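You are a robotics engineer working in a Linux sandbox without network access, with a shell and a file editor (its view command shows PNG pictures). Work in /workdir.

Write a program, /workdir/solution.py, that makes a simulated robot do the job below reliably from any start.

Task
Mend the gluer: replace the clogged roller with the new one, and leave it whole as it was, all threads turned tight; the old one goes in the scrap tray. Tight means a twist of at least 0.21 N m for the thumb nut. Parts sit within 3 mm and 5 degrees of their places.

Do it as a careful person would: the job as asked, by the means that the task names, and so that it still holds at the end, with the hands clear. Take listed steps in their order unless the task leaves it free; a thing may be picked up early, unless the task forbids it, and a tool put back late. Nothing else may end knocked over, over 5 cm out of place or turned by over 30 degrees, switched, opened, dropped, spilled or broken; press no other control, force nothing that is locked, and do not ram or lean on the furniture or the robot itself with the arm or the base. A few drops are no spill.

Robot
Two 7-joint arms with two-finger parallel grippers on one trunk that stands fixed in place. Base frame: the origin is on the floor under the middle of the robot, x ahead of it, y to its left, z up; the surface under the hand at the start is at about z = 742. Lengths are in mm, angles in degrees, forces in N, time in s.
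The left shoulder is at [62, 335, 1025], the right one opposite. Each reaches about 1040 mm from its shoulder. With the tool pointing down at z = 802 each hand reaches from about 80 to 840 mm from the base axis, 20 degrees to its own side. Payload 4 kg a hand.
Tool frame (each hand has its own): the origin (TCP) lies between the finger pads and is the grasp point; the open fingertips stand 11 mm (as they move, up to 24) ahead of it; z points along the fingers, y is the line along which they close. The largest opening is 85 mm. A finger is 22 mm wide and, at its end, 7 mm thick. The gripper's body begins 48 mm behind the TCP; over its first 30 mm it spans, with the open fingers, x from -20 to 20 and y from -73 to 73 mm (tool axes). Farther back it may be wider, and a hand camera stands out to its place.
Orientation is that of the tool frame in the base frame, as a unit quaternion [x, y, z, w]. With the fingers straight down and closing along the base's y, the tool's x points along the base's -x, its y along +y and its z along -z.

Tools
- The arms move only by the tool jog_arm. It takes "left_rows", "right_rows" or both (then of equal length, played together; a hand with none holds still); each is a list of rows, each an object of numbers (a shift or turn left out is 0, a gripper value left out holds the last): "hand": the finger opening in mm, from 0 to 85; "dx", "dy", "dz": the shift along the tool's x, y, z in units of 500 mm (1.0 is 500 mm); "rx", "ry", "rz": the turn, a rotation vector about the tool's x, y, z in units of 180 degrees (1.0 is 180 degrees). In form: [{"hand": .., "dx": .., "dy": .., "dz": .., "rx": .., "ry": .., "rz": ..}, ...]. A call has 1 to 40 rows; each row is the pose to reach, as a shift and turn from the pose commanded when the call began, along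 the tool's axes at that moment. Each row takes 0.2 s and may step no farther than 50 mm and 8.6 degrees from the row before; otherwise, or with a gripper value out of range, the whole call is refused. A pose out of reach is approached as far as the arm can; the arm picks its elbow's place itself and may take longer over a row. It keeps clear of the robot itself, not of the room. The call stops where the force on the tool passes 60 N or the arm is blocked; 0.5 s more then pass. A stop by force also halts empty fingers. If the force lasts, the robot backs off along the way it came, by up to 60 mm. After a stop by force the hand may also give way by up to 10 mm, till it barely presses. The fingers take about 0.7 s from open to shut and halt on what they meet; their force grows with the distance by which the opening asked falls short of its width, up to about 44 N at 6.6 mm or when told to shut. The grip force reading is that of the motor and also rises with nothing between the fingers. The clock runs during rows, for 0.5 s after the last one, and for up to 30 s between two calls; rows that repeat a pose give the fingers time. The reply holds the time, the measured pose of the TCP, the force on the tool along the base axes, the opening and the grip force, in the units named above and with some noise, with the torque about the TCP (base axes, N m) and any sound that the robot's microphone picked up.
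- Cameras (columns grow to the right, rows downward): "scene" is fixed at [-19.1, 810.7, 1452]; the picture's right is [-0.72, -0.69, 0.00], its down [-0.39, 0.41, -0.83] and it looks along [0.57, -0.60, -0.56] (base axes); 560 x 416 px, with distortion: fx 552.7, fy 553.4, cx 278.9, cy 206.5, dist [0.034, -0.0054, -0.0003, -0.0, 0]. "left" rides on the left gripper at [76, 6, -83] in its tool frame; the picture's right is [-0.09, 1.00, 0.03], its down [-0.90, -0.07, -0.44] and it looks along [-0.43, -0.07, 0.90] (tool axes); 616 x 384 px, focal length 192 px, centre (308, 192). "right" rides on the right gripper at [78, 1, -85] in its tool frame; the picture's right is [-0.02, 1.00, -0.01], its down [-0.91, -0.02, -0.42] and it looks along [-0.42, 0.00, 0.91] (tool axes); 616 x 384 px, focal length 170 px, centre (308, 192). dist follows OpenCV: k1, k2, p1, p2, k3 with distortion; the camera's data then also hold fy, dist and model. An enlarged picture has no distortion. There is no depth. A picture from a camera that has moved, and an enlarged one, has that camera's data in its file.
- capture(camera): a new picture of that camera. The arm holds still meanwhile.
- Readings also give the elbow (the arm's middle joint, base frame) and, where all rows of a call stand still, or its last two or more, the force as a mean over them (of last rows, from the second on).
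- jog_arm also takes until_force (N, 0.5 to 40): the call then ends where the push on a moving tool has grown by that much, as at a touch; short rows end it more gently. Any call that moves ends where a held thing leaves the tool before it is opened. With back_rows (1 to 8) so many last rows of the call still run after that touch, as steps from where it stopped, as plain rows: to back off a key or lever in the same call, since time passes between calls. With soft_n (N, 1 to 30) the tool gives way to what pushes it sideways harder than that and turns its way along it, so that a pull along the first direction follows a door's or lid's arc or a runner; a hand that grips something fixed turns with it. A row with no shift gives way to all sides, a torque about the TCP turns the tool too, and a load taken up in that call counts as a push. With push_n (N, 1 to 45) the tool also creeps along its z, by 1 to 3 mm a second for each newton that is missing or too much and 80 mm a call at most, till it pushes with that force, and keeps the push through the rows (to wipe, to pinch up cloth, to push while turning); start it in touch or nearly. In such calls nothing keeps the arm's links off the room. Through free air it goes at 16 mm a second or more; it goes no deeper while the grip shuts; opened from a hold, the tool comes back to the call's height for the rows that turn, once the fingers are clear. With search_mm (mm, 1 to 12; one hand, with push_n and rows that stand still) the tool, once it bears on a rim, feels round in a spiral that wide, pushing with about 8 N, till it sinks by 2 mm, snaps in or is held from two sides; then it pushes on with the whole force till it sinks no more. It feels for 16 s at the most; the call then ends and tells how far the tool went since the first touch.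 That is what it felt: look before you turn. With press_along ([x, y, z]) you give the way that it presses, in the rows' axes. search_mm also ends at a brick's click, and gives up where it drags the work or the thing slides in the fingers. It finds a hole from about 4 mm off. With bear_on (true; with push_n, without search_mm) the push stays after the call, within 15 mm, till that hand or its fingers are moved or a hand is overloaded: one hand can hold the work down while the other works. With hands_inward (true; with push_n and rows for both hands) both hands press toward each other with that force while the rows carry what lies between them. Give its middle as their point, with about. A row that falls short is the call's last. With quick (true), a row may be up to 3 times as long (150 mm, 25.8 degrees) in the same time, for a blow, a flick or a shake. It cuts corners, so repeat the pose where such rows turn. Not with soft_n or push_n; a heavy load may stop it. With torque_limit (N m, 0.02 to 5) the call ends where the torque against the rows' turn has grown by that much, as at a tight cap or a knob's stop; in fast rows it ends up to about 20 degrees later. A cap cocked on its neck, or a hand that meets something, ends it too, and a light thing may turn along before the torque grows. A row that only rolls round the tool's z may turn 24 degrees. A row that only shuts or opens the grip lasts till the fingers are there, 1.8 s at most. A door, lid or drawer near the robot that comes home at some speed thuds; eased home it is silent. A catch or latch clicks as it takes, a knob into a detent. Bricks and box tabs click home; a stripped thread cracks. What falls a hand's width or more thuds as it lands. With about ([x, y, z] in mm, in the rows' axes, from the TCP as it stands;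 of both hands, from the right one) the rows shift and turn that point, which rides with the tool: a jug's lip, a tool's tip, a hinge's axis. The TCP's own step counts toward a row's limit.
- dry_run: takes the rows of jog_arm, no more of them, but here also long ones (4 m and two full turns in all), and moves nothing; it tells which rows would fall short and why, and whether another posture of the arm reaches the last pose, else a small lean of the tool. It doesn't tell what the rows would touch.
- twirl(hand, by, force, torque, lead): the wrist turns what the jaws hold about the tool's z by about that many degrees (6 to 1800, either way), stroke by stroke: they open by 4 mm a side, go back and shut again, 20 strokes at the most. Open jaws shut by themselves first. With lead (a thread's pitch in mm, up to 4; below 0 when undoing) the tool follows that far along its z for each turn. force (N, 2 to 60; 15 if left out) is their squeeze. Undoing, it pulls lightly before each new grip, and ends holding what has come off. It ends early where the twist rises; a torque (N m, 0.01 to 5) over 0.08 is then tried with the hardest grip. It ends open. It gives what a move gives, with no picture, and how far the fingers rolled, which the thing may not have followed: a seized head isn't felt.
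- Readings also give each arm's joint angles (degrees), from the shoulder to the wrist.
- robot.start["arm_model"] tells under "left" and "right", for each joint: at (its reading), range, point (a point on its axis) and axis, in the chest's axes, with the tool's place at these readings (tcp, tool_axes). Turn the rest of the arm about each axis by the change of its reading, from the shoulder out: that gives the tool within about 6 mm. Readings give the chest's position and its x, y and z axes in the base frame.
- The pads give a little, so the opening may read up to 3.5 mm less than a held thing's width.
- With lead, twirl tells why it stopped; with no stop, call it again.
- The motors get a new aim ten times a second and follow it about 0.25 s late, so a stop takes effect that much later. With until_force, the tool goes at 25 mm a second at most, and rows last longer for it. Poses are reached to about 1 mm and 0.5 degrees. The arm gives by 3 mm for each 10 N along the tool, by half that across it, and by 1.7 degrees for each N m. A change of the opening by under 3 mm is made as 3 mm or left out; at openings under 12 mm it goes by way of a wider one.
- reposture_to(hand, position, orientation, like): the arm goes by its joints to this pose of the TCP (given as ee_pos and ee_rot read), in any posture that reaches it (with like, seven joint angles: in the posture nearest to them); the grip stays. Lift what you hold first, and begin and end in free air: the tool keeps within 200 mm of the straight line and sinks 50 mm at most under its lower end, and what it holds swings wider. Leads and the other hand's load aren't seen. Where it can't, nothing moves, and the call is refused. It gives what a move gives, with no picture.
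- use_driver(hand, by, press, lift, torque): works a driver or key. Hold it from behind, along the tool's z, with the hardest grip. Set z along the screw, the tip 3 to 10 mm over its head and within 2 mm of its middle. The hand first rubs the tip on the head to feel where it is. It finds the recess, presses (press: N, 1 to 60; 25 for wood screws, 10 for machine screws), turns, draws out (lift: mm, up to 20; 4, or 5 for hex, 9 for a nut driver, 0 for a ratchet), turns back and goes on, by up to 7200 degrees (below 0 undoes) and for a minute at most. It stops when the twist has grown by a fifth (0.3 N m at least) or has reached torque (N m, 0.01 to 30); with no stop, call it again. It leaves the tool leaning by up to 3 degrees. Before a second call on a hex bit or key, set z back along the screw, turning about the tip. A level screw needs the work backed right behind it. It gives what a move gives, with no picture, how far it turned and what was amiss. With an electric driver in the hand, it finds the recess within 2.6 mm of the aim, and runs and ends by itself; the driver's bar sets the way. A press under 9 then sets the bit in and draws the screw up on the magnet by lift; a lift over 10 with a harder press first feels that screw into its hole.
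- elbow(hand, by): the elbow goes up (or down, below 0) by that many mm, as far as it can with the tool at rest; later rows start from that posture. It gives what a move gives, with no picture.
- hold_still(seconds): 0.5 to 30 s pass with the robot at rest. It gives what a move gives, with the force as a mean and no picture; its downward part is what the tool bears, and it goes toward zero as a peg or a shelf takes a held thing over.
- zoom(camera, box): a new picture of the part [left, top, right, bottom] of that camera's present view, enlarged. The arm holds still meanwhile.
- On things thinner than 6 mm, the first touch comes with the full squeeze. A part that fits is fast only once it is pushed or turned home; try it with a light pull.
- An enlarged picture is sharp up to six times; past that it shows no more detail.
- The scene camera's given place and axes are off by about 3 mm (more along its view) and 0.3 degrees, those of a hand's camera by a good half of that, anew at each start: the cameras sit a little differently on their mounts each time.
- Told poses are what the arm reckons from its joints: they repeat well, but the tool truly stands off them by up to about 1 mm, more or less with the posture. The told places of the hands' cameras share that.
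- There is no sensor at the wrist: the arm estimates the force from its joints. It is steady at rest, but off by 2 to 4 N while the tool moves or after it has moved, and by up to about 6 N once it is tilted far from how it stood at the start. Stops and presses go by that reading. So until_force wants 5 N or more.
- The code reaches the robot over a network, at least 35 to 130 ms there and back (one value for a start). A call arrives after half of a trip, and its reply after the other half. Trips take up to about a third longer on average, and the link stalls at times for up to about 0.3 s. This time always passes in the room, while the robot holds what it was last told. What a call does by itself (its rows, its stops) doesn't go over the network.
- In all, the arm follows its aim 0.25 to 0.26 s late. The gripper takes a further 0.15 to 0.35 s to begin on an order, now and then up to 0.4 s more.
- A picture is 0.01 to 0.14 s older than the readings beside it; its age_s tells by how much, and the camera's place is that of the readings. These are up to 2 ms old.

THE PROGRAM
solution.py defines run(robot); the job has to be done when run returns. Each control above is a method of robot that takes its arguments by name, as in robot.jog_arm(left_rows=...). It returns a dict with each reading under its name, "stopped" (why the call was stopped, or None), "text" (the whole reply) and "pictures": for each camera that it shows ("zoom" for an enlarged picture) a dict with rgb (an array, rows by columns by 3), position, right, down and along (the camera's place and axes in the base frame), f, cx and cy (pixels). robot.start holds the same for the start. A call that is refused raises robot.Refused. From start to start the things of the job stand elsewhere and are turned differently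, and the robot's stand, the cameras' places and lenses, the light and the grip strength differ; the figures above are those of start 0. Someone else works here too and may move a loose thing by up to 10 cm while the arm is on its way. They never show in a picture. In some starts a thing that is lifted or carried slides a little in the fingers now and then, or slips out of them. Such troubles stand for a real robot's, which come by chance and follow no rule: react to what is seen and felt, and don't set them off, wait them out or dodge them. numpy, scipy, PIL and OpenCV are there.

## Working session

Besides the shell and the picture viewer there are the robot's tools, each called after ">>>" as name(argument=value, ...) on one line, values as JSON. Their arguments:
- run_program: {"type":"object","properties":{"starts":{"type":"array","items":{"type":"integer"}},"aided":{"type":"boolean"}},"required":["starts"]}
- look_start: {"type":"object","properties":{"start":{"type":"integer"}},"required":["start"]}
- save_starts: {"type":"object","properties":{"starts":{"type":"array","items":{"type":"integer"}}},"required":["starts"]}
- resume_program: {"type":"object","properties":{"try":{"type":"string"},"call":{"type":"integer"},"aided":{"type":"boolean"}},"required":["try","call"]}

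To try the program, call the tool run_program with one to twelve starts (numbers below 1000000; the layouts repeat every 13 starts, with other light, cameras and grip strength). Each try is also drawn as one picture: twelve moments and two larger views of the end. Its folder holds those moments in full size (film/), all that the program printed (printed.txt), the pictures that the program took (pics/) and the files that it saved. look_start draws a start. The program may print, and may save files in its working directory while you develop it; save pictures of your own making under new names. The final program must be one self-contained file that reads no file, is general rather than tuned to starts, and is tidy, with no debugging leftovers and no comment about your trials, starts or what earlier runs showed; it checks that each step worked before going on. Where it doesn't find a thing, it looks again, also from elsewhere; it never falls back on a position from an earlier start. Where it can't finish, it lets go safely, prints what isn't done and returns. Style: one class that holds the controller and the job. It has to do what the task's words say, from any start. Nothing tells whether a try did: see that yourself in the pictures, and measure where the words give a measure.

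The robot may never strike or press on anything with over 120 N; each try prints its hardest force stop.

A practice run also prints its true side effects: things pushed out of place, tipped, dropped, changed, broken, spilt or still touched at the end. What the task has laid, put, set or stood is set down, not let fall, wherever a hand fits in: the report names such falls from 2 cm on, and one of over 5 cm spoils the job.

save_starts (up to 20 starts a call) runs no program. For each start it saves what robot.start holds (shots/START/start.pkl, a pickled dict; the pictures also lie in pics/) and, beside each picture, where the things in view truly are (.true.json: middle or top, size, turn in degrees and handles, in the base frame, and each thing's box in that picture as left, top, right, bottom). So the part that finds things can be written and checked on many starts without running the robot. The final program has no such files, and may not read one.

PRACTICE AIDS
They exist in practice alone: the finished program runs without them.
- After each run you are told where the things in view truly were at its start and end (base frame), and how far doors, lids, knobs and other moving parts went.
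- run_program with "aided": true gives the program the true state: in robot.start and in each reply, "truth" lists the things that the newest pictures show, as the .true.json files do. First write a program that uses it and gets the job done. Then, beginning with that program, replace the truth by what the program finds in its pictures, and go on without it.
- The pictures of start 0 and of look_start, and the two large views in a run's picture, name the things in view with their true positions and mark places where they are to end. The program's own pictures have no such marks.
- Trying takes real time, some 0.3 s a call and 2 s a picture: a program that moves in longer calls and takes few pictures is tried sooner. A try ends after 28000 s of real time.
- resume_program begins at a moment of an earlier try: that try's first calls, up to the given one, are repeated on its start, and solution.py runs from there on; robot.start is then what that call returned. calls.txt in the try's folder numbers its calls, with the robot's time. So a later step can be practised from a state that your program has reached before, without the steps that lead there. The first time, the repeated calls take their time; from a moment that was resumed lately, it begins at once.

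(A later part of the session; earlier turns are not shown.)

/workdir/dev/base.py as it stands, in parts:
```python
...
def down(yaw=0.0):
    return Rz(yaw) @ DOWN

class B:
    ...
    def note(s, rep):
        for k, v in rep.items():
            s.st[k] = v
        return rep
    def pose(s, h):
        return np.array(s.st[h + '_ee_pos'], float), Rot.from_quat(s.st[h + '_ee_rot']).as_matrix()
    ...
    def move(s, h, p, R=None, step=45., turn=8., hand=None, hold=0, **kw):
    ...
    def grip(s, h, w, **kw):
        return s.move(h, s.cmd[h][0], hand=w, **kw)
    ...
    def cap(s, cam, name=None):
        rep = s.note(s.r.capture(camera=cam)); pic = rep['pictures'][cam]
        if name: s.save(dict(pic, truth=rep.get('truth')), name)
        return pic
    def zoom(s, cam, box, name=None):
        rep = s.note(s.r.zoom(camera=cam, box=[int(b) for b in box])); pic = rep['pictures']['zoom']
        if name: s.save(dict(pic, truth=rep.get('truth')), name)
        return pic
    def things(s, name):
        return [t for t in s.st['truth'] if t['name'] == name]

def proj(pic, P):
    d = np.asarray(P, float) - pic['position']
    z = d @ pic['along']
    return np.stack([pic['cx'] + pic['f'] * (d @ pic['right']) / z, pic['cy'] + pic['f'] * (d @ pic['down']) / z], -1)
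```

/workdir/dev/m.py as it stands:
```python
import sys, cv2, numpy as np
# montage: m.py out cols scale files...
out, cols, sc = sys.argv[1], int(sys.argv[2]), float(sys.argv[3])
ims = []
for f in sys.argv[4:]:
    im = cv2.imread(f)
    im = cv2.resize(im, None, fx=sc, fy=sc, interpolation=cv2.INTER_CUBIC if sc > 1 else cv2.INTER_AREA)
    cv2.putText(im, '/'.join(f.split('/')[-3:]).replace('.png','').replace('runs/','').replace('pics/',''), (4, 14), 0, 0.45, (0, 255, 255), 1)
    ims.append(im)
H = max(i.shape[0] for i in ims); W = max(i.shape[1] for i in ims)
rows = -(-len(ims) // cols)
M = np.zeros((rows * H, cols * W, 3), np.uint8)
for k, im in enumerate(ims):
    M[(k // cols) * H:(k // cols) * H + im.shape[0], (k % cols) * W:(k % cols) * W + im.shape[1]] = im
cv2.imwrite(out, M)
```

>>> resume_program(try="003_start0", call=8, aided=true)

```text
start 0: the program ran to its end; ended at 177 s after 10 calls; force stops 0; side effects: gr nut is still touched; picture: runs/004_start0/film.png
truly, at the start (base frame, mm): new roller middle [411.0, 304.0, 763.0], turned -180.0 degrees; pressure roller middle [450.0, 155.0, 833.0], turned -90.0 degrees; spacer block middle [451.0, 68.0, 811.0], turned -90.0 degrees; spacer block middle [450.0, 242.0, 811.0], turned 90.0 degrees; bridge bar middle [451.0, 155.0, 858.0], turned -90.0 degrees; thumb nut middle [496.0, 78.0, 860.0], turned -90.0 degrees; thumb nut middle [405.0, 231.0, 861.0], turned -1.0 degrees; clogged roller middle [451.0, 155.0, 789.0], turned -90.0 degrees; scrap tray top [522.0, -133.0, 746.0], turned -101.0 degrees; roller cradle middle [498.0, 482.0, 748.0], turned -101.0 degrees; scrap tray middle [522.0, -133.0, 761.0], turned -101.0 degrees; leaflet middle [739.0, 380.0,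 866.0], turned -91.0 degrees
truly, at the end (base frame, mm): new roller middle [411.0, 304.0, 763.0], turned -180.0 degrees; pressure roller middle [450.0, 155.0, 833.0], turned -90.0 degrees; spacer block middle [451.0, 68.0, 811.0], turned -90.0 degrees; spacer block middle [450.0, 242.0, 811.0], turned 90.0 degrees; bridge bar middle [451.0, 155.0, 858.0], turned -90.0 degrees; thumb nut middle [496.0, 78.0, 860.0], turned -90.0 degrees; thumb nut middle [405.0, 232.0, 902.0], turned -60.0 degrees; clogged roller middle [451.0, 155.0, 789.0], turned -90.0 degrees; scrap tray top [522.0, -133.0, 746.0], turned -101.0 degrees; roller cradle middle [498.0, 482.0, 748.0], turned -101.0 degrees; leaflet middle [739.0, 380.0, 866.0], turned -91.0 degrees; scrap tray middle [522.0, -133.0, 761.0], turned -101.0 degrees
{'stopped': None, 'clock': 155.3, 'left_ee_pos': [405.6, 231.6, 884.4], 'left_ee_rot': [-0.256, 0.967, 0.005, -0.002], 'left_force': [1.0, 1.7, 0.1], 'left_mean force': [1.02, 1.7, 0.04], 'left_moment': [-0.34, 0.17, 0.04], 'left_grip_width': 39.6, 'left_grasp_force': 0.1, 'left_joint angles': [68.0, 41.0, 80.6, 117.7, -45.6, 63.6, -175.3], 'left_elbow': [175.0, 74.1, 1338.2], 'fingers rolled': -720.0, 'strokes': 5}
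[{'name': 'thumb nut', 'centre': [496.0, 78.0, 860.0], 'size': [27.0, 27.0, 19.0], 'yaw': -90.0, 'tilt': 0, 'foot_top_z': [850.0, 869.0]}, {'name': 'thumb nut', 'centre': [405.0, 231.0, 867.0], 'size': [27.0, 27.0, 19.0], 'yaw': 120.0, 'tilt': 0, 'foot_top_z': [857.0, 876.0]}]
{'stopped': 'it has come off its thread and is still held', 'clock': 175.1, 'left_ee_pos': [405.3, 231.6, 890.7], 'left_ee_rot': [-0.255, 0.967, 0.005, -0.003], 'left_force': [2.4, 0.3, -0.5], 'left_moment': [0.06, 0.38, -0.04], 'left_grip_width': 26.7, 'left_grasp_force': 44.2, 'left_joint angles': [69.3, 44.4, 86.0, 117.2, -48.0, 68.3, -171.9], 'left_elbow': [176.1, 55.1, 1321.0], 'fingers rolled': -180.0, 'strokes': 2}
[{'name': 'thumb nut', 'centre': [496.0, 78.0, 860.0], 'size': [27.0, 27.0, 19.0], 'yaw': -90.0, 'tilt': 0, 'foot_top_z': [850.0, 869.0]}, {'name': 'thumb nut', 'centre': [405.0, 231.0, 872.0], 'size': [27.0, 27.0, 19.0], 'yaw': -60.0, 'tilt': 1, 'foot_top_z': [862.0, 882.0]}]
left move [405.3 231.6 920.7] err [ 0.2 -0.1 -0.3] [0. 0. 0.] F [2.3, 0.7, -1.8] [-0.14, 0.37, 0.06] w 26.7 43.7 stop None t 177.0
[{'name': 'thumb nut', 'centre': [496.0, 78.0, 860.0], 'size': [27.0, 27.0, 19.0], 'yaw': -90.0, 'tilt': 0, 'foot_top_z': [850.0, 869.0]}, {'name': 'thumb nut', 'centre': [405.0, 232.0, 902.0], 'size': [27.0, 27.0, 19.0], 'yaw': -60.0, 'tilt': 1, 'foot_top_z': [892.0, 911.0]}]
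```

```bash
cd /workdir; cat runs/004_start0/calls.txt; cat > dev/e4.py <<'EOF'
def short(rep,h):
    return {k:v for k,v in rep.items() if k not in('text','truth','pictures','arm_model') and not k.startswith('chest') and not k.startswith('right' if h=='left' else 'left')}
def shot(b,h,P,r,name):
    p=b.cap(h); u=proj(p,P); s=r*p['f']/((np.array(P)-p['position'])@p['along']); s=max(s,32)
    u=np.clip(u,[s*1.6,s],[616-s*1.6,384-s])
    b.zoom(h,[u[0]-s*1.6,u[1]-s,u[0]+s*1.6,u[1]+s],name)
def run(robot):
    b = B(robot)
    h='left'
    b.move(h,[405,231,940],down(-90))
    b.move(h,[310,230,940],down(-90))
    b.move(h,[310,230,785])
    b.move(h,[310,230,760],step=3,until_force=6)
    b.grip(h,45)
    b.move(h,[310,230,820])
    shot(b,h,[310,230,750],30,'nut_t')
    b.move(h,[310,230,940])
    b.move(h,[405,231,920])
    shot(b,h,[405,231,855],30,'stud1')
    b.move(h,[405,231,940])
    b.move(h,[496,78,940],down(-160))
    b.move(h,[496,78,876.5],step=20)
    for i in range(4):
        rep=b.note(robot.twirl(hand=h,by=-1800,force=40,lead=-1.5))
        print(short(rep,h))
        if rep['stopped']: break
    b.cmd[h]=b.pose(h)
    b.move(h,b.cmd[h][0]+[0,0,30],step=5,until_force=8)
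    b.move(h,[496,78,940],down(-90))
    b.move(h,[310,150,940],down(-90))
    b.move(h,[310,150,785])
    b.move(h,[310,150,760],step=3,until_force=6)
    b.grip(h,45)
    b.move(h,[310,150,940])
    b.move(h,[451,155,940])
    c=[451,155,830]
    shot(b,h,c,120,'nonuts')
    b.move(h,[451,155,880],step=20,hand=35)
    b.grip(h,0)
    shot(b,h,[451,231,850],40,'br_g')
    b.move(h,[451,155,910],step=5,until_force=15)
    shot(b,h,[451,231,870],50,'br_l')
    b.zoom('scene', [260,170,420,290], 'sc1')
    b.move(h,[451,155,960])
    b.zoom('scene', [260,140,420,260], 'sc2')
    b.move(h,[350,-80,960])
    b.move(h,[350,-80,800])
    b.move(h,[350,-80,770],step=3,until_force=6)
    b.grip(h,35)
    b.move(h,[350,-80,860])
    shot(b,h,[350,-80,760],110,'br_t')
    print(b.things('bridge bar'))
    b.move(h,[350,-80,940])
    b.move(h,[451,155,940],hand=62)
    shot(b,h,c,120,'nobridge')
    b.zoom('scene', [260,190,420,310], 'sc3')
    b.move(h,[451,155,842],step=20)
    b.grip(h,0)
    shot(b,h,[451,220,833],50,'pr_g')
    b.move(h,[451,155,880],step=5,until_force=15)
    b.move(h,[451,155,940])
    b.move(h,[320,450,940])
    b.move(h,[320,450,790])
    b.move(h,[320,450,760],step=3,until_force=6)
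    b.grip(h,62)
    b.move(h,[320,450,850])
    shot(b,h,[320,450,760],100,'pr_t')
    print(b.things('pressure roller'))
    b.move(h,[320,450,940])
    b.move(h,[451,155,920])
    shot(b,h,c,120,'nopr')
    shot(b,h,[450,242,811],40,'sp1')
    b.zoom('scene', [260,190,420,310], 'sc4')
    b.zoom('scene', [270,235,363,305], 'sc5')
    b.zoom('scene', [320,200,413,270], 'sc6')
EOF
cat dev/base.py dev/e4.py > solution.py
```

```text
1 2.5 s jog_arm
2 5.6 s jog_arm
3 5.7 s capture
4 5.8 s zoom
5 6.9 s jog_arm
6 7.0 s capture
7 7.1 s zoom
8 84.3 s twirl
9 84.4 s capture
10 155.3 s twirl
11 155.3 s zoom
12 175.1 s twirl
13 175.1 s zoom
14 175.2 s capture
15 177.0 s jog_arm
16 177.0 s zoom
17 177.1 s capture
18 177.2 s zoom
```

>>> resume_program(try="004_start0", call=18, aided=true)

```text
start 0: the program ran to its end; ended at 485 s after 73 calls; force stops 0; side effects: none; picture: runs/005_start0/film.png
truly, at the start (base frame, mm): new roller middle [411.0, 304.0, 763.0], turned -180.0 degrees; pressure roller middle [450.0, 155.0, 833.0], turned -90.0 degrees; spacer block middle [451.0, 68.0, 811.0], turned -90.0 degrees; spacer block middle [450.0, 242.0, 811.0], turned 90.0 degrees; bridge bar middle [451.0, 155.0, 858.0], turned -90.0 degrees; thumb nut middle [496.0, 78.0, 860.0], turned -90.0 degrees; thumb nut middle [405.0, 231.0, 861.0], turned -1.0 degrees; clogged roller middle [451.0, 155.0, 789.0], turned -90.0 degrees; scrap tray top [522.0, -133.0, 746.0], turned -101.0 degrees; roller cradle middle [498.0, 482.0, 748.0], turned -101.0 degrees; scrap tray middle [522.0, -133.0, 761.0], turned -101.0 degrees; leaflet middle [739.0, 380.0, 866.0], turned -91.0 degrees
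truly, at the end (base frame, mm): new roller middle [411.0, 304.0, 763.0], turned -180.0 degrees; pressure roller middle [319.0, 450.0, 763.0], turned -90.0 degrees; spacer block middle [451.0, 67.0, 811.0], turned -90.0 degrees; spacer block middle [450.0, 242.0, 811.0], turned 90.0 degrees; bridge bar middle [350.0, -80.0, 757.0], turned -90.0 degrees; thumb nut middle [311.0, 149.0, 752.0], turned -15.0 degrees; thumb nut middle [310.0, 229.0, 752.0], turned -180.0 degrees; clogged roller middle [451.0, 155.0, 789.0], turned -90.0 degrees; scrap tray top [522.0, -133.0, 746.0], turned -101.0 degrees; scrap tray middle [522.0, -133.0, 761.0], turned -101.0 degrees; roller cradle middle [498.0, 482.0, 748.0], turned -101.0 degrees; leaflet middle [739.0, 380.0, 866.0], turned -91.0 degrees
e now lies on the row's line, as far along as the tool got t 458.9
left move [349.6 -79.9 779.7] err [-1.2 -0.4 -0.4] [0. 0. 0.] F [1.5, 0.5, -0.2] [-0.21, 0.19, 0.03] w 35.1 0.0 stop None t 460.1
left move [350 -80 860] err [-0.1  0.2 -1.6] [0. 0. 0.] F [0.8, 0.0, -0.8] [-0.29, 0.23, 0.21] w 35.1 0.1 stop None t 461.8
[{'name': 'bridge bar', 'centre': [350.0, -80.0, 757.0], 'size': [174.0, 117.0, 30.0], 'yaw': -90.0, 'tilt': 0, 'foot_top_z': [742.0, 773.0]}]
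left move [350 -80 940] err [-0.9  0.2 -1.2] [-0.08 -0.08 -0.  ] F [-1.1, -0.8, -0.1] [0.03, -0.23, 0.02] w 35.1 0.0 stop None t 462.9
left move [451 155 940] err [-1.  -0.1 -1. ] [ 0.08 -0.08 -0.  ] F [0.2, -0.3, 0.7] [-0.13, 0.18, 0.23] w 62.4 0.0 stop None t 465.4
left move [451 155 842] err [-0.9  0.2 -1. ] [-0.08 -0.08 -0.  ] F [0.9, -0.6, -1.1] [-0.08, 0.24, 0.04] w 62.4 0.1 stop None t 467.9
left move [451. 155. 842.] err [-0.5  0.2 -1. ] [-0.08 -0.24 -0.  ] F [3.0, -1.1, -0.7] [-0.08, 0.11, -0.03] w 40.7 44.0 stop None t 469.8
left move [451 155 880] err [-1.6  0.9 -0.8] [-0.08 -0.24 -0.  ] F [3.0, 1.3, -2.8] [-0.36, 0.43, -0.06] w 40.7 43.5 stop None t 472.1
left move [451 155 940] err [-1.8  0.7 -0.7] [-0.   -0.16 -0.  ] F [0.7, 1.5, -3.3] [-0.29, 0.11, 0.18] w 40.7 43.5 stop None t 473.0
left move [320 450 940] err [-2.3  0.5 -1.1] [-0.08 -0.08  0.08] F [1.9, -0.9, -2.8] [0.05, 0.27, 0.05] w 40.7 43.5 stop None t 475.2
left move [320 450 790] err [-2.6  0.1 -0.7] [-0.08 -0.24  0.08] F [1.5, -0.7, -1.6] [0.01, 0.35, 0.16] w 40.7 43.7 stop None t 476.5
left move [320 450 760] err [-1.4  0.4 11.3] [-0.08 -0.08 -0.  ] F [1.7, 0.9, -1.6] [-0.34, 0.31, 0.07] w 40.7 44.0 stop stopped in row 9 (left hand): the force on the tool changed by as much as was asked; the commanded pose now lies on the row's line, as far along as the tool got t 478.8
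left move [318.6 450.4 771.3] err [0.  0.  0.1] [0. 0. 0.] F [2.0, 0.5, 1.5] [-0.33, 0.33, 0.08] w 62.4 0.0 stop None t 480.1
left move [320 450 850] err [-0.6 -0.3  0.1] [-0.   -0.16  0.08] F [1.6, -1.0, -1.6] [-0.16, 0.13, 0.19] w 62.4 0.0 stop None t 481.1
[{'name': 'pressure roller', 'centre': [319.0, 450.0, 763.0], 'size': [166.0, 41.0, 41.0], 'yaw': -90.0, 'tilt': 0, 'foot_top_z': [742.0, 784.0]}]
left move [320 450 940] err [-0.4 -0.7  0.1] [ 0.08 -0.24 -0.  ] F [0.7, -0.9, 0.1] [-0.06, 0.07, 0.31] w 62.4 0.1 stop None t 482.2
left move [451 155 920] err [-0.5 -1.  -1.2] [0.16 0.   0.  ] F [1.2, 1.2, 0.6] [-0.41, 0.46, 0.2] w 62.4 0.1 stop None t 484.5
```

```bash
cd /workdir; R=runs/005_start0; cut -c1-330 $R/printed.txt | head -34; python3 dev/m.py v/a.png 3 1 $R/{nut_t,stud1,nonuts,br_g,br_l,sc1,sc2,br_t,nobridge}.png;  python3 dev/m.py v/b.png 3 1 $R/{sc3,pr_g,pr_t,nopr,sp1,sc4,sc5,sc6}.png runs/004_start0/a8.png
```

```text
left move [405 231 940] err [ 0.  -0.1  0.2] [ 0.    0.   -0.16] F [0.1, -0.3, -0.6] [0.08, 0.18, 0.07] w 26.7 43.7 stop None t 180.9
left move [310 230 940] err [-0.1 -0.5 -0.3] [-0.16 -0.16 -0.16] F [2.1, 0.1, 0.0] [-0.2, 0.26, 0.13] w 26.7 43.5 stop None t 182.1
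left move [310 230 785] err [ 0.2 -0.1  0.2] [-0.16 -0.   -0.  ] F [2.6, -0.3, -0.1] [-0.09, 0.34, 0.31] w 26.7 43.7 stop None t 183.6
left move [310 230 760] err [ 0.  -0.8 10. ] [-0.16 -0.   -0.  ] F [1.4, -0.1, -0.2] [-0.1, 0.3, 0.23] w 26.7 43.9 stop stopped in row 7 (left hand): the force on the tool changed by as much as was asked; the commanded pose now lies on the row's line, as far along as the tool got t 185.6
left move [310.  229.2 770. ] err [0.1 0.  0. ] [0. 0. 0.] F [1.4, 0.0, -0.2] [-0.12, 0.28, 0.23] w 45.6 0.1 stop None t 186.7
left move [310 230 820] err [-0.2  0.8  0.3] [ 0.   -0.16  0.  ] F [-0.5, 0.5, -2.1] [-0.21, -0.03, 0.18] w 45.6 0.1 stop None t 187.7
left move [310 230 940] err [0.  0.2 0.3] [-0.16 -0.16  0.  ] F [0.6, -0.7, -0.3] [-0.06, 0.17, 0.05] w 45.6 0.0 stop None t 189.1
left move [405 231 920] err [ 0.4  0.4 -0.9] [ 0.08  0.08 -0.  ] F [0.1, -0.4, -1.1] [-0.06, 0.01, 0.27] w 45.6 0.0 stop None t 190.5
left move [405 231 940] err [-0.3  0.4  0.1] [-0.08 -0.08  0.  ] F [0.9, -0.2, -0.8] [-0.06, 0.24, 0.2] w 45.6 0.1 stop None t 191.4
left move [496  78 940] err [ 0.4 -0.1 -0.5] [ 0.58 -0.01 -0.19] F [1.5, 0.7, -1.2] [-0.13, 0.33, 0.04] w 45.6 0.2 stop None t 193.8
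left move [496.   78.  876.5] err [-0.1  0.5 -0.7] [ 0.47 -0.03  0.04] F [1.8, 1.5, 0.8] [-0.46, 0.23, 0.26] w 45.6 0.1 stop None t 195.1
{'stopped': None, 'clock': 265.1, 'left_ee_pos': [496.5, 78.8, 878.7], 'left_ee_rot': [0.084, 0.996, -0.003, -0.004], 'left_force': [0.4, 0.4, 0.0], 'left_mean force': [0.3, 0.35, -0.07], 'left_moment': [-0.22, 0.1, 0.08], 'left_grip_width': 38.8, 'left_grasp_force': 0.2, 'left_joint angles': [61.4, 45.3, 56.2, 90.2, -40.3, 67.0
{'stopped': None, 'clock': 338.6, 'left_ee_pos': [497.3, 78.5, 881.7], 'left_ee_rot': [0.087, 0.996, 0.0, 0.004], 'left_force': [-0.9, 0.8, -0.8], 'left_mean force': [-0.55, 0.46, -0.59], 'left_moment': [-0.3, -0.15, 0.11], 'left_grip_width': 38.8, 'left_grasp_force': 0.0, 'left_joint angles': [60.0, 43.0, 51.8, 90.5, -36.5, 64.
{'stopped': None, 'clock': 410.9, 'left_ee_pos': [496.3, 78.5, 884.2], 'left_ee_rot': [0.087, 0.996, 0.008, 0.004], 'left_force': [1.2, 0.4, 0.2], 'left_mean force': [0.97, 0.2, 0.27], 'left_moment': [-0.08, 0.39, 0.15], 'left_grip_width': 38.8, 'left_grasp_force': 0.0, 'left_joint angles': [61.0, 43.3, 52.8, 90.0, -35.9, 64.9, 
{'stopped': 'it has come off its thread and is still held', 'clock': 430.8, 'left_ee_pos': [496.0, 78.4, 889.8], 'left_ee_rot': [0.087, 0.996, 0.007, 0.004], 'left_force': [0.5, 1.2, -0.6], 'left_moment': [-0.22, 0.11, -0.03], 'left_grip_width': 26.0, 'left_grasp_force': 43.4, 'left_joint angles': [61.6, 43.3, 54.3, 89.6, -36.4,
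left move [496.   78.4 919.8] err [-0.1 -1.   0.6] [ 0.11 -0.01 -0.11] F [1.7, -0.2, -0.9] [-0.07, 0.33, 0.14] w 26.0 44.0 stop None t 432.7
left move [496  78 940] err [ 0.9 -0.5  0.1] [ 0.16 -0.16  0.16] F [1.9, 0.5, -1.2] [-0.21, 0.44, 0.06] w 26.0 44.1 stop None t 435.5
left move [310 150 940] err [ 0.1 -1.1  0.4] [ 0.16 -0.16  0.32] F [1.9, 1.9, -0.3] [-0.33, 0.29, 0.13] w 26.0 43.9 stop None t 437.8
left move [310 150 785] err [ 0.5 -0.9  0.4] [ 0.16 -0.16  0.32] F [0.9, 0.7, 0.5] [-0.24, 0.35, 0.13] w 26.0 44.1 stop None t 439.1
left move [310 150 760] err [ 0.6 -1.1  9.2] [ 0.16 -0.16  0.32] F [-0.9, 0.4, 0.0] [-0.18, -0.11, 0.17] w 26.0 43.9 stop stopped in row 8 (left hand): the force on the tool changed by as much as was asked; the commanded pose now lies on the row's line, as far along as the tool got t 441.3
left move [310.6 148.9 769.2] err [0. 0. 0.] [0. 0. 0.] F [-0.6, 0.3, -0.3] [-0.18, -0.11, 0.18] w 44.8 0.0 stop None t 442.7
left move [310 150 940] err [0.5 0.7 0.2] [-0.08 -0.08 -0.  ] F [1.3, -0.7, 0.0] [-0.15, 0.27, -0.05] w 44.8 0.2 stop None t 444.2
left move [451 155 940] err [ 0.   0.  -0.8] [0. 0. 0.] F [-0.1, 0.3, 0.2] [-0.1, 0.06, 0.09] w 44.8 0.1 stop None t 446.3
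left move [451 155 880] err [-1.   0.6 -1.4] [0.08 0.08 0.  ] F [0.3, 1.6, 2.0] [-0.31, 0.18, 0.24] w 34.9 0.1 stop None t 447.6
left move [451. 155. 880.] err [-0.6 -0.6 -0.1] [0. 0. 0.] F [-0.7, -0.2, 2.1] [0.04, 0.03, 0.16] w 16.8 43.4 stop None t 448.8
left move [451 155 910] err [-0.2  0.4 -1. ] [0.08 0.08 0.  ] F [0.3, 0.8, -2.1] [-0.18, 0.18, 0.13] w 16.8 44.1 stop None t 451.4
left move [451 155 960] err [-0.4  0.6 -0.4] [0.08 0.08 0.  ] F [-0.4, 1.5, -4.1] [-0.4, 0.11, -0.09] w 16.8 43.8 stop None t 452.5
left move [350 -80 960] err [-1.1  0.5 -0.4] [ 0.    0.16 -0.32] F [0.9, 0.9, -2.0] [-0.26, 0.27, 0.17] w 16.8 43.2 stop None t 454.4
left move [350 -80 800] err [-0.8  0.4  0.3] [-0.08  0.24 -0.49] F [0.0, -1.4, -1.7] [0.01, 0.02, 0.15] w 16.8 43.6 stop None t 456.5
left move [350 -80 770] err [-0.4  0.1  9.7] [ 0.    0.16 -0.32] F [0.1, 0.4, -3.3] [-0.2, -0.03, 0.05] w 16.8 43.5 stop stopped in row 9 (left hand): the force on the tool changed by as much as was asked; the commanded pose now lies on the row's line, as far along as the tool got t 458.9
left move [349.6 -79.9 779.7] err [-1.2 -0.4 -0.4] [0. 0. 0.] F [1.5, 0.5, -0.2] [-0.21, 0.19, 0.03] w 35.1 0.0 stop None t 460.1
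left move [350 -80 860] err [-0.1  0.2 -1.6] [0. 0. 0.] F [0.8, 0.0, -0.8] [-0.29, 0.23, 0.21] w 35.1 0.1 stop None t 461.8
[{'name': 'bridge bar', 'centre': [350.0, -80.0, 757.0], 'size': [174.0, 117.0, 30.0], 'yaw': -90.0, 'tilt': 0, 'foot_top_z': [742.0, 773.0]}]
left move [350 -80 940] err [-0.9  0.2 -1.2] [-0.08 -0.08 -0.  ] F [-1.1, -0.8, -0.1] [0.03, -0.23, 0.02] w 35.1 0.0 stop None t 462.9
```

View /workdir/v/a.png

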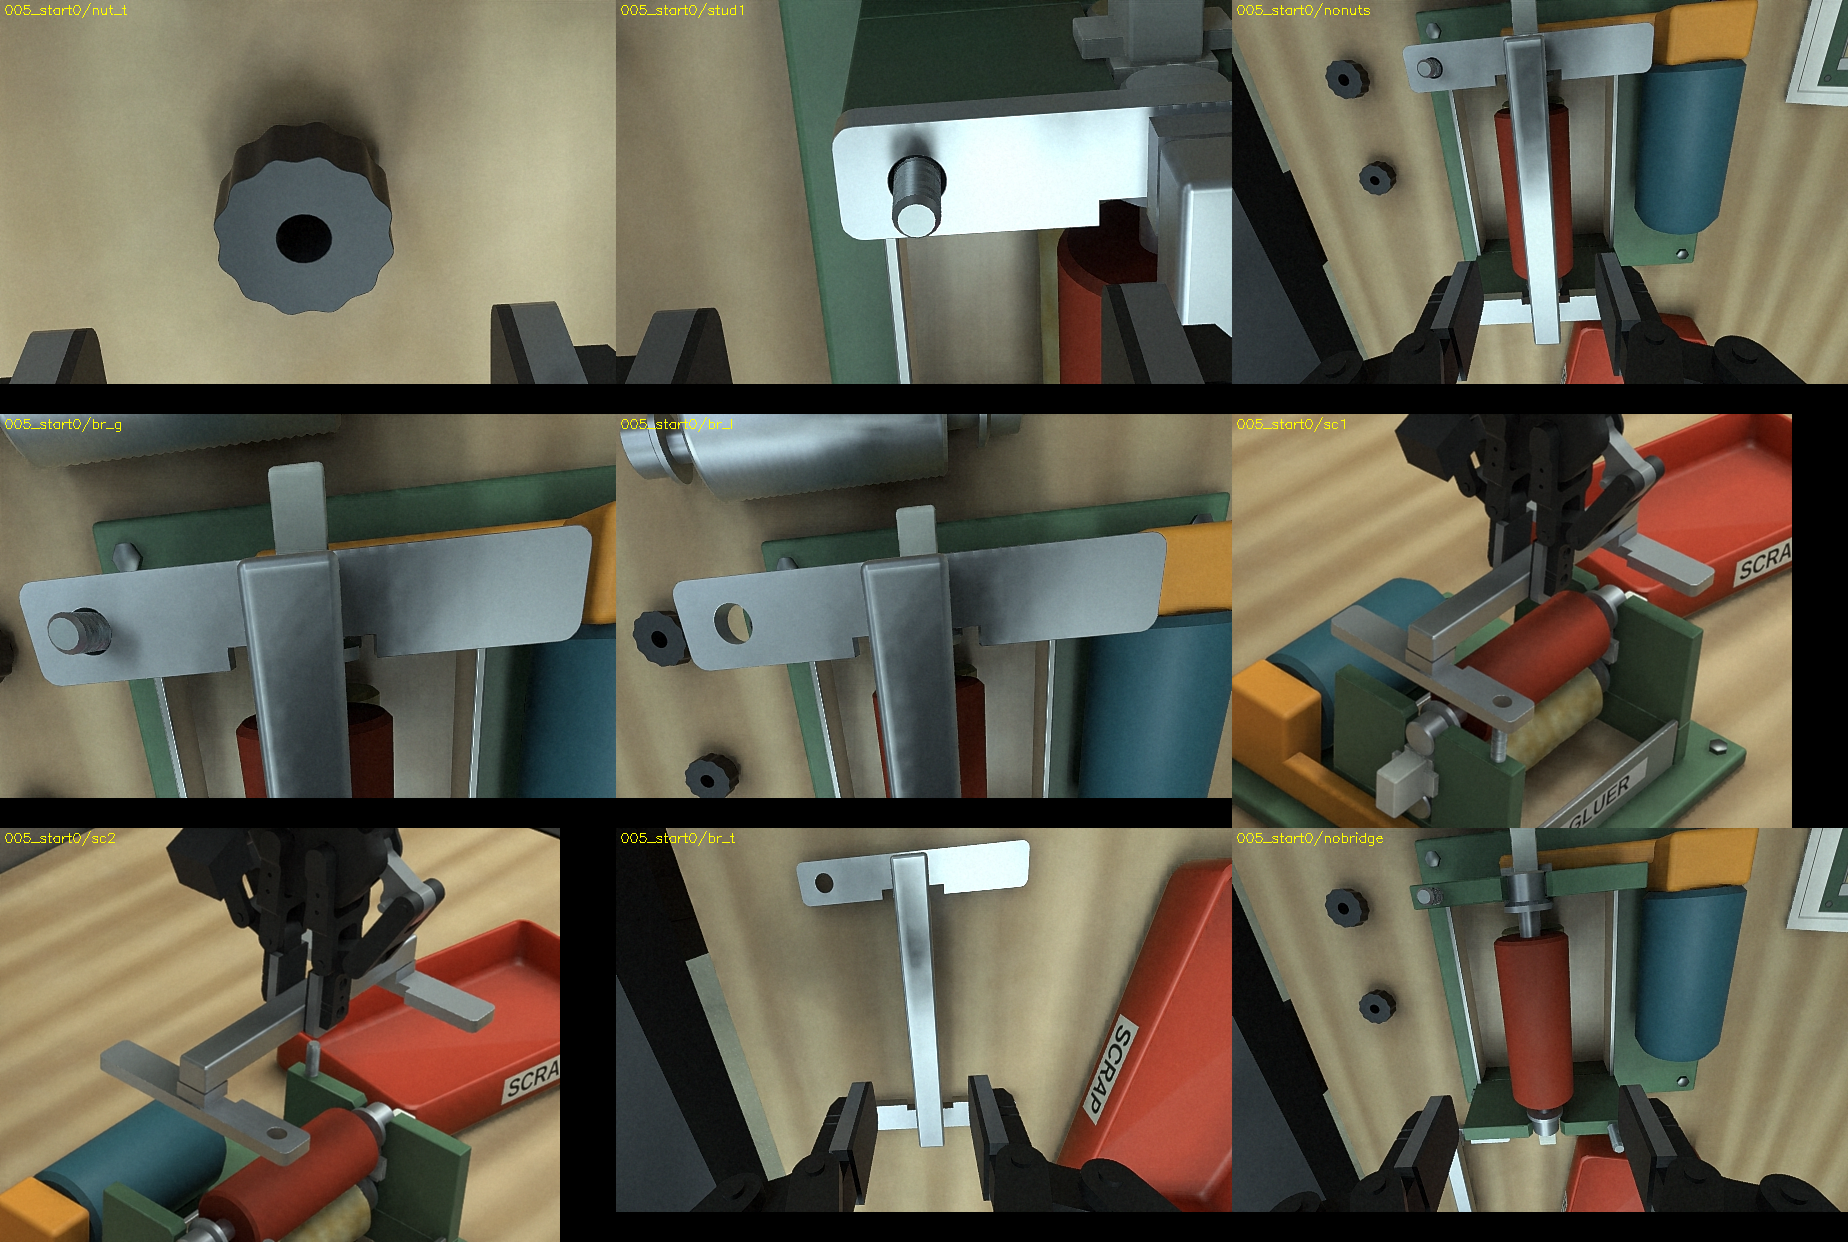

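View /workdir/v/b.png

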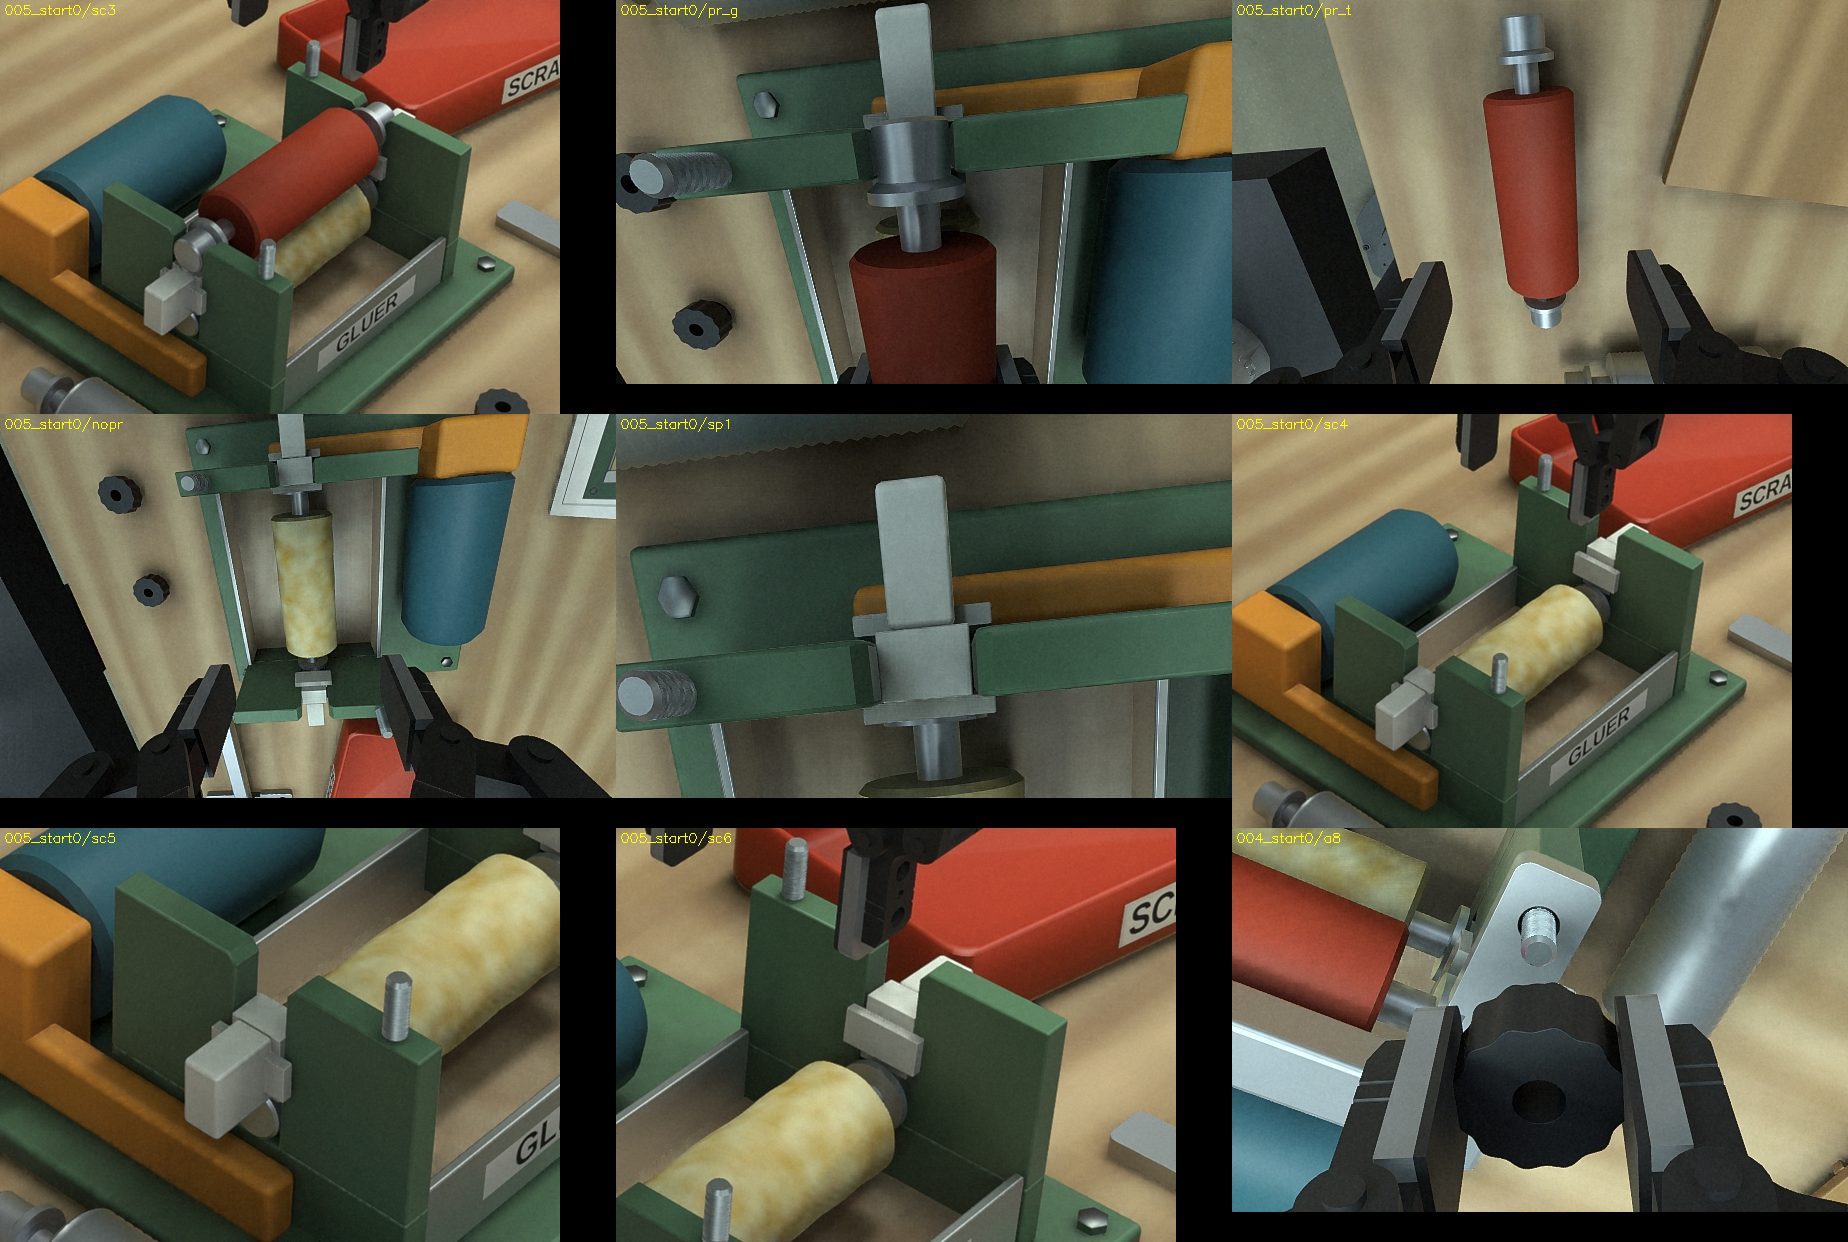

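```bash
cd /workdir; tail -1 runs/005_start0/calls.txt; sed -n 1,7p dev/e4.py | head -6 >> dev/base.py; cat > dev/e5.py <<'EOF'
def run(robot):
    b = B(robot)
    h='left'
    b.move(h,[450.5,254,900],hand=32)
    b.move(h,[450.5,254,826],step=15)
    b.grip(h,0)
    shot(b,h,[450,242,811],35,'s1_g')
    b.move(h,[450.5,254,880],step=5,until_force=15)
    shot(b,h,[450,242,861],35,'s1_l')
    b.zoom('scene', [270,215,363,285], 'sc1')
    b.move(h,[450.5,254,930])
    b.move(h,[300,310,930])
    b.move(h,[300,310,785])
    b.move(h,[300,310,760],step=3,until_force=6)
    b.grip(h,32)
    b.move(h,[300,310,810])
    shot(b,h,[300,298,754],35,'s1_t')
    b.move(h,[300,310,930])
    b.move(h,[451,56,930])
    b.move(h,[451,56,890])
    shot(b,h,[451,68,811],35,'s2_a')
    b.move(h,[451,56,826],step=15)
    b.grip(h,0)
    shot(b,h,[451,68,811],35,'s2_g')
    b.move(h,[451,56,880],step=5,until_force=15)
    shot(b,h,[451,68,861],35,'s2_l')
    b.move(h,[451,56,930])
    b.move(h,[300,60,930])
    b.move(h,[300,60,785])
    b.move(h,[300,60,760],step=3,until_force=6)
    b.grip(h,32)
    b.move(h,[300,60,810])
    shot(b,h,[300,72,754],35,'s2_t')
    print(b.things('spacer block'))
    b.move(h,[300,60,930])
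    b.move(h,[451,155,930],hand=60)
    b.move(h,[451,155,802],step=15)
    b.zoom('scene', [260,170,420,290], 'sc2')
    b.grip(h,0)
    shot(b,h,[451,220,789],50,'cr_g')
    b.move(h,[451,155,880],step=5,until_force=15)
    b.move(h,[451,155,940])
    shot(b,h,[451,220,927],50,'cr_l')
    b.move(h,[522,-133,940],down(-101))
    b.move(h,[522,-133,800])
    b.move(h,[522,-133,770],step=3,until_force=6)
    b.grip(h,56)
    b.move(h,[522,-133,900])
    shot(b,h,[522,-133,760],130,'tray')
    b.move(h,[522,-133,930],down(-90),hand=85)
    c=np.array([451,155,830.])
    for i,(yaw,off) in enumerate([(-90,(0,0)),(-90,(0,90)),(0,(20,0)),(0,(-50,0)),(-135,(0,0)),(-180,(0,0)),(-270,(0,0))]):
        b.move('left', c+[off[0],off[1],80], down(yaw))
        shot(b,h,c,120,f'e{i}')
        shot(b,h,c+[0,76,0],55,f'e{i}a')
        shot(b,h,c+[0,-76,0],55,f'e{i}b')
        print(b.st['left_joint angles'])
    b.move(h,[451,155,930],down(-180))
    b.move(h,[300,298,930],down(-180))
    b.move(h,[335,298,820],down(-180))
    shot(b,h,[300,298,754],30,'s1_t2')
    b.move(h,[335,298,930],down(-180))
    b.move(h,[411,304,930],down(-180))
    b.move(h,[411,310,880],down(-180))
    shot(b,h,[411,304,763],95,'nr')
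    b.move(h,[411,304,930],down(-90))
    shot(b,h,[411,304,763],65,'nr2')
EOF
cat dev/base.py dev/e5.py > solution.py
```

```text
91 485.0 s zoom
```

>>> resume_program(try="005_start0", call=91, aided=true)

```text
start 0: the program ran to its end; ended at 574 s after 118 calls; force stops 0; side effects: none; picture: runs/006_start0/film.png
truly, at the start (base frame, mm): new roller middle [411.0, 304.0, 763.0], turned -180.0 degrees; pressure roller middle [450.0, 155.0, 833.0], turned -90.0 degrees; spacer block middle [451.0, 68.0, 811.0], turned -90.0 degrees; spacer block middle [450.0, 242.0, 811.0], turned 90.0 degrees; bridge bar middle [451.0, 155.0, 858.0], turned -90.0 degrees; thumb nut middle [496.0, 78.0, 860.0], turned -90.0 degrees; thumb nut middle [405.0, 231.0, 861.0], turned -1.0 degrees; clogged roller middle [451.0, 155.0, 789.0], turned -90.0 degrees; scrap tray top [522.0, -133.0, 746.0], turned -101.0 degrees; roller cradle middle [498.0, 482.0, 748.0], turned -101.0 degrees; scrap tray middle [522.0, -133.0, 761.0], turned -101.0 degrees; leaflet middle [739.0, 380.0, 866.0], turned -91.0 degrees
truly, at the end (base frame, mm): new roller middle [490.0, 299.0, 763.0], turned -180.0 degrees; pressure roller middle [319.0, 450.0, 763.0], turned -90.0 degrees; spacer block middle [300.0, 71.0, 755.0], turned -90.0 degrees; spacer block middle [298.0, 298.0, 755.0], turned 90.0 degrees; bridge bar middle [350.0, -80.0, 757.0], turned -90.0 degrees; thumb nut middle [311.0, 149.0, 752.0], turned -15.0 degrees; thumb nut middle [310.0, 229.0, 752.0], turned -180.0 degrees; clogged roller middle [522.0, -133.0, 767.0], turned -101.0 degrees; scrap tray top [522.0, -133.0, 746.0], turned -101.0 degrees; roller cradle middle [498.0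, 482.0, 748.0], turned -101.0 degrees; leaflet middle [739.0, 380.0, 866.0], turned -91.0 degrees; scrap tray middle [522.0, -133.0, 761.0], turned -101.0 degrees
 56.4 0.1 stop None t 539.7
left move [ 522 -133  900] err [-0.3  1.5  0.5] [-0.   -0.    0.09] F [0.1, -0.9, 0.1] [0.09, 0.23, 0.26] w 56.4 0.1 stop None t 540.9
left move [ 522 -133  930] err [-0.5  1.2  0. ] [ 0.   -0.16 -0.16] F [1.5, -0.4, -0.2] [-0.12, 0.45, 0.02] w 85.3 0.2 stop None t 542.5
left move [451. 155. 910.] err [ 0.1  1.5 -0.1] [-0.16 -0.16 -0.32] F [1.7, -1.1, 1.5] [0.14, 0.39, 0.04] w 85.3 0.1 stop None t 544.5
[42.6, 25.7, 26.6, 103.0, -14.0, 54.3, -99.9]
left move [451. 245. 910.] err [-0.3  0.5 -0.8] [-0.24 -0.08 -0.4 ] F [0.9, -1.4, -0.8] [0.12, 0.22, 0.14] w 85.3 0.0 stop None t 545.9
[32.6, 22.6, 27.9, 108.2, -13.4, 52.2, -87.9]
left move [471. 155. 910.] err [ 0.6  1.2 -0.4] [ 0.   -0.11  0.  ] F [-0.2, -0.7, 0.4] [0.07, 0.08, 0.09] w 85.3 0.1 stop None t 549.4
[58.9, 35.3, 56.3, 99.8, -32.7, 62.8, -171.9]
left move [401. 155. 910.] err [1.1 1.4 0. ] [-0.34 -0.23 -0.11] F [2.6, -0.7, 0.1] [-0.11, 0.34, 0.14] w 85.3 0.0 stop None t 550.8
[75.0, 33.7, 71.7, 112.0, -37.1, 61.7, -166.9]
left move [451. 155. 910.] err [ 0.5  1.4 -0.8] [ 0.04 -0.11 -0.23] F [-0.2, -0.9, 0.2] [-0.24, 0.12, 0.09] w 85.3 0.2 stop None t 555.1
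[45.9, 26.5, 31.3, 102.9, -16.4, 55.0, -52.5]
left move [451. 155. 910.] err [ 0.5  0.5 -0.3] [ 0.    0.   -0.23] F [-0.4, -1.1, -0.9] [0.03, -0.02, 0.09] w 85.3 0.0 stop None t 557.4
[38.6, 25.3, 20.7, 102.5, -10.8, 54.1, -13.2]
left move [451. 155. 910.] err [ 0.3  1.  -0.5] [-0.08 -0.08 -0.  ] F [0.1, 0.8, 0.3] [-0.21, 0.19, 0.09] w 85.3 0.1 stop None t 560.7
[22.9, 24.8, -1.3, 102.0, 0.8, 53.2, 65.5]
left move [451 155 930] err [ 0.6  0.7 -0.7] [-0.    0.11 -0.  ] F [1.5, -0.7, -2.1] [-0.12, 0.31, 0.01] w 85.3 0.1 stop None t 564.1
left move [300 298 930] err [ 0.8  1.3 -1.1] [-0.23 -0.11 -0.  ] F [1.7, 0.1, 1.5] [-0.15, 0.21, 0.26] w 85.3 0.1 stop None t 565.8
left move [335 298 820] err [ 0.6  1.2 -1.3] [-0.    0.34 -0.11] F [0.9, 1.1, 0.8] [-0.38, 0.28, 0.17] w 85.3 0.0 stop None t 566.9
left move [335 298 930] err [ 0.1  1.6 -0.5] [-0.11 -0.11 -0.11] F [1.5, 0.6, -1.4] [-0.34, 0.34, 0.04] w 85.3 0.0 stop None t 568.4
left move [411 304 930] err [ 1.2  1.5 -0.5] [-0.11  0.34 -0.11] F [1.1, 0.4, -0.4] [-0.17, 0.19, -0.04] w 85.3 0.1 stop None t 569.3
left move [411 310 880] err [ 0.8  0.9 -1.4] [-0.11  0.11 -0.11] F [1.4, -0.6, 0.0] [-0.1, 0.17, 0.04] w 85.3 0.0 stop None t 570.3
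left move [411 304 930] err [ 0.9  1.5 -0.3] [ 0.08  0.08 -0.  ] F [0.1, -0.7, -1.3] [0.04, 0.15, 0.01] w 85.3 0.2 stop None t 573.4
```

```bash
cd /workdir; R=runs/006_start0; cut -c1-170 $R/printed.txt | head -14; python3 dev/m.py v/a.png 3 1 $R/{s1_g,s1_l,sc1,s1_t,s2_g,s2_l,s2_t,s1_t2,sc2,cr_l,tray,nr}.png;  python3 dev/m.py v/b.png 3 1 $R/e{0,2,4}{,a,b}.png
```

```text
left move [450.5 254.  900. ] err [-1.   0.6 -0.2] [-0.16  0.16 -0.  ] F [0.6, -0.3, 1.0] [-0.09, 0.23, 0.22] w 32.3 0.1 stop None t 486.2
left move [450.5 254.  826. ] err [-0.3  0.8  0.1] [-0.    0.16  0.08] F [0.9, 0.6, 0.4] [-0.32, 0.17, 0.1] w 32.3 0.1 stop None t 487.7
left move [450.5 254.  826. ] err [-0.2  0.9 -0.1] [-0.    0.    0.08] F [1.3, -0.3, 0.9] [-0.26, -0.01, 0.12] w 13.2 43.5 stop None t 489.1
left move [450.5 254.  880. ] err [-0.7  0.6 -0.1] [0.   0.16 0.  ] F [0.6, -1.5, -1.3] [0.19, 0.07, -0.1] w 13.2 43.4 stop None t 492.0
left move [450.5 254.  930. ] err [-0.9  0.2 -0.1] [0.16 0.16 0.08] F [-0.8, 1.3, -0.7] [-0.2, 0.08, 0.1] w 13.2 44.0 stop None t 493.9
left move [300 310 930] err [-0.8  0.2  0.3] [-0.    0.    0.08] F [1.4, 0.2, -0.2] [0.0, 0.24, 0.08] w 13.2 43.7 stop None t 495.2
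left move [300 310 785] err [-1.3  0.5 -0.2] [0.   0.16 0.  ] F [0.2, -0.5, 0.4] [-0.08, 0.37, 0.17] w 13.2 43.4 stop None t 496.8
left move [300 310 760] err [-1.7  0.5 10.2] [-0.    0.16  0.16] F [0.5, 0.4, 2.6] [-0.19, 0.21, -0.06] w 13.2 43.7 stop stopped in row 7 (left hand): the force on the to
left move [298.3 310.5 770.2] err [ 0.   0.  -0.1] [0. 0. 0.] F [0.7, 0.3, 2.2] [-0.19, 0.22, -0.07] w 32.1 0.0 stop None t 500.2
left move [300 310 810] err [ 0.1 -0.3  0.2] [-0.08 -0.08 -0.  ] F [0.6, -0.5, -2.0] [0.05, 0.01, -0.05] w 32.1 0.0 stop None t 501.1
left move [300 310 930] err [ 0.3 -0.2 -0.1] [ 0.   -0.16 -0.16] F [1.2, -2.2, -1.4] [0.09, 0.25, -0.06] w 32.1 0.1 stop None t 502.4
left move [451  56 930] err [ 0.5  0.3 -0.3] [-0.    0.   -0.08] F [1.1, -0.7, 2.4] [-0.11, 0.31, 0.18] w 32.1 0.2 stop None t 505.1
left move [451  56 890] err [0.7 0.5 0.7] [-0.    0.   -0.08] F [-0.6, 0.3, 1.1] [-0.16, 0.02, 0.15] w 32.1 0.0 stop None t 505.8
left move [451  56 826] err [ 0.2 -0.7  0.3] [-0.    0.   -0.08] F [0.2, 0.7, 2.3] [-0.24, 0.12, 0.02] w 32.1 0.1 stop None t 508.3
```

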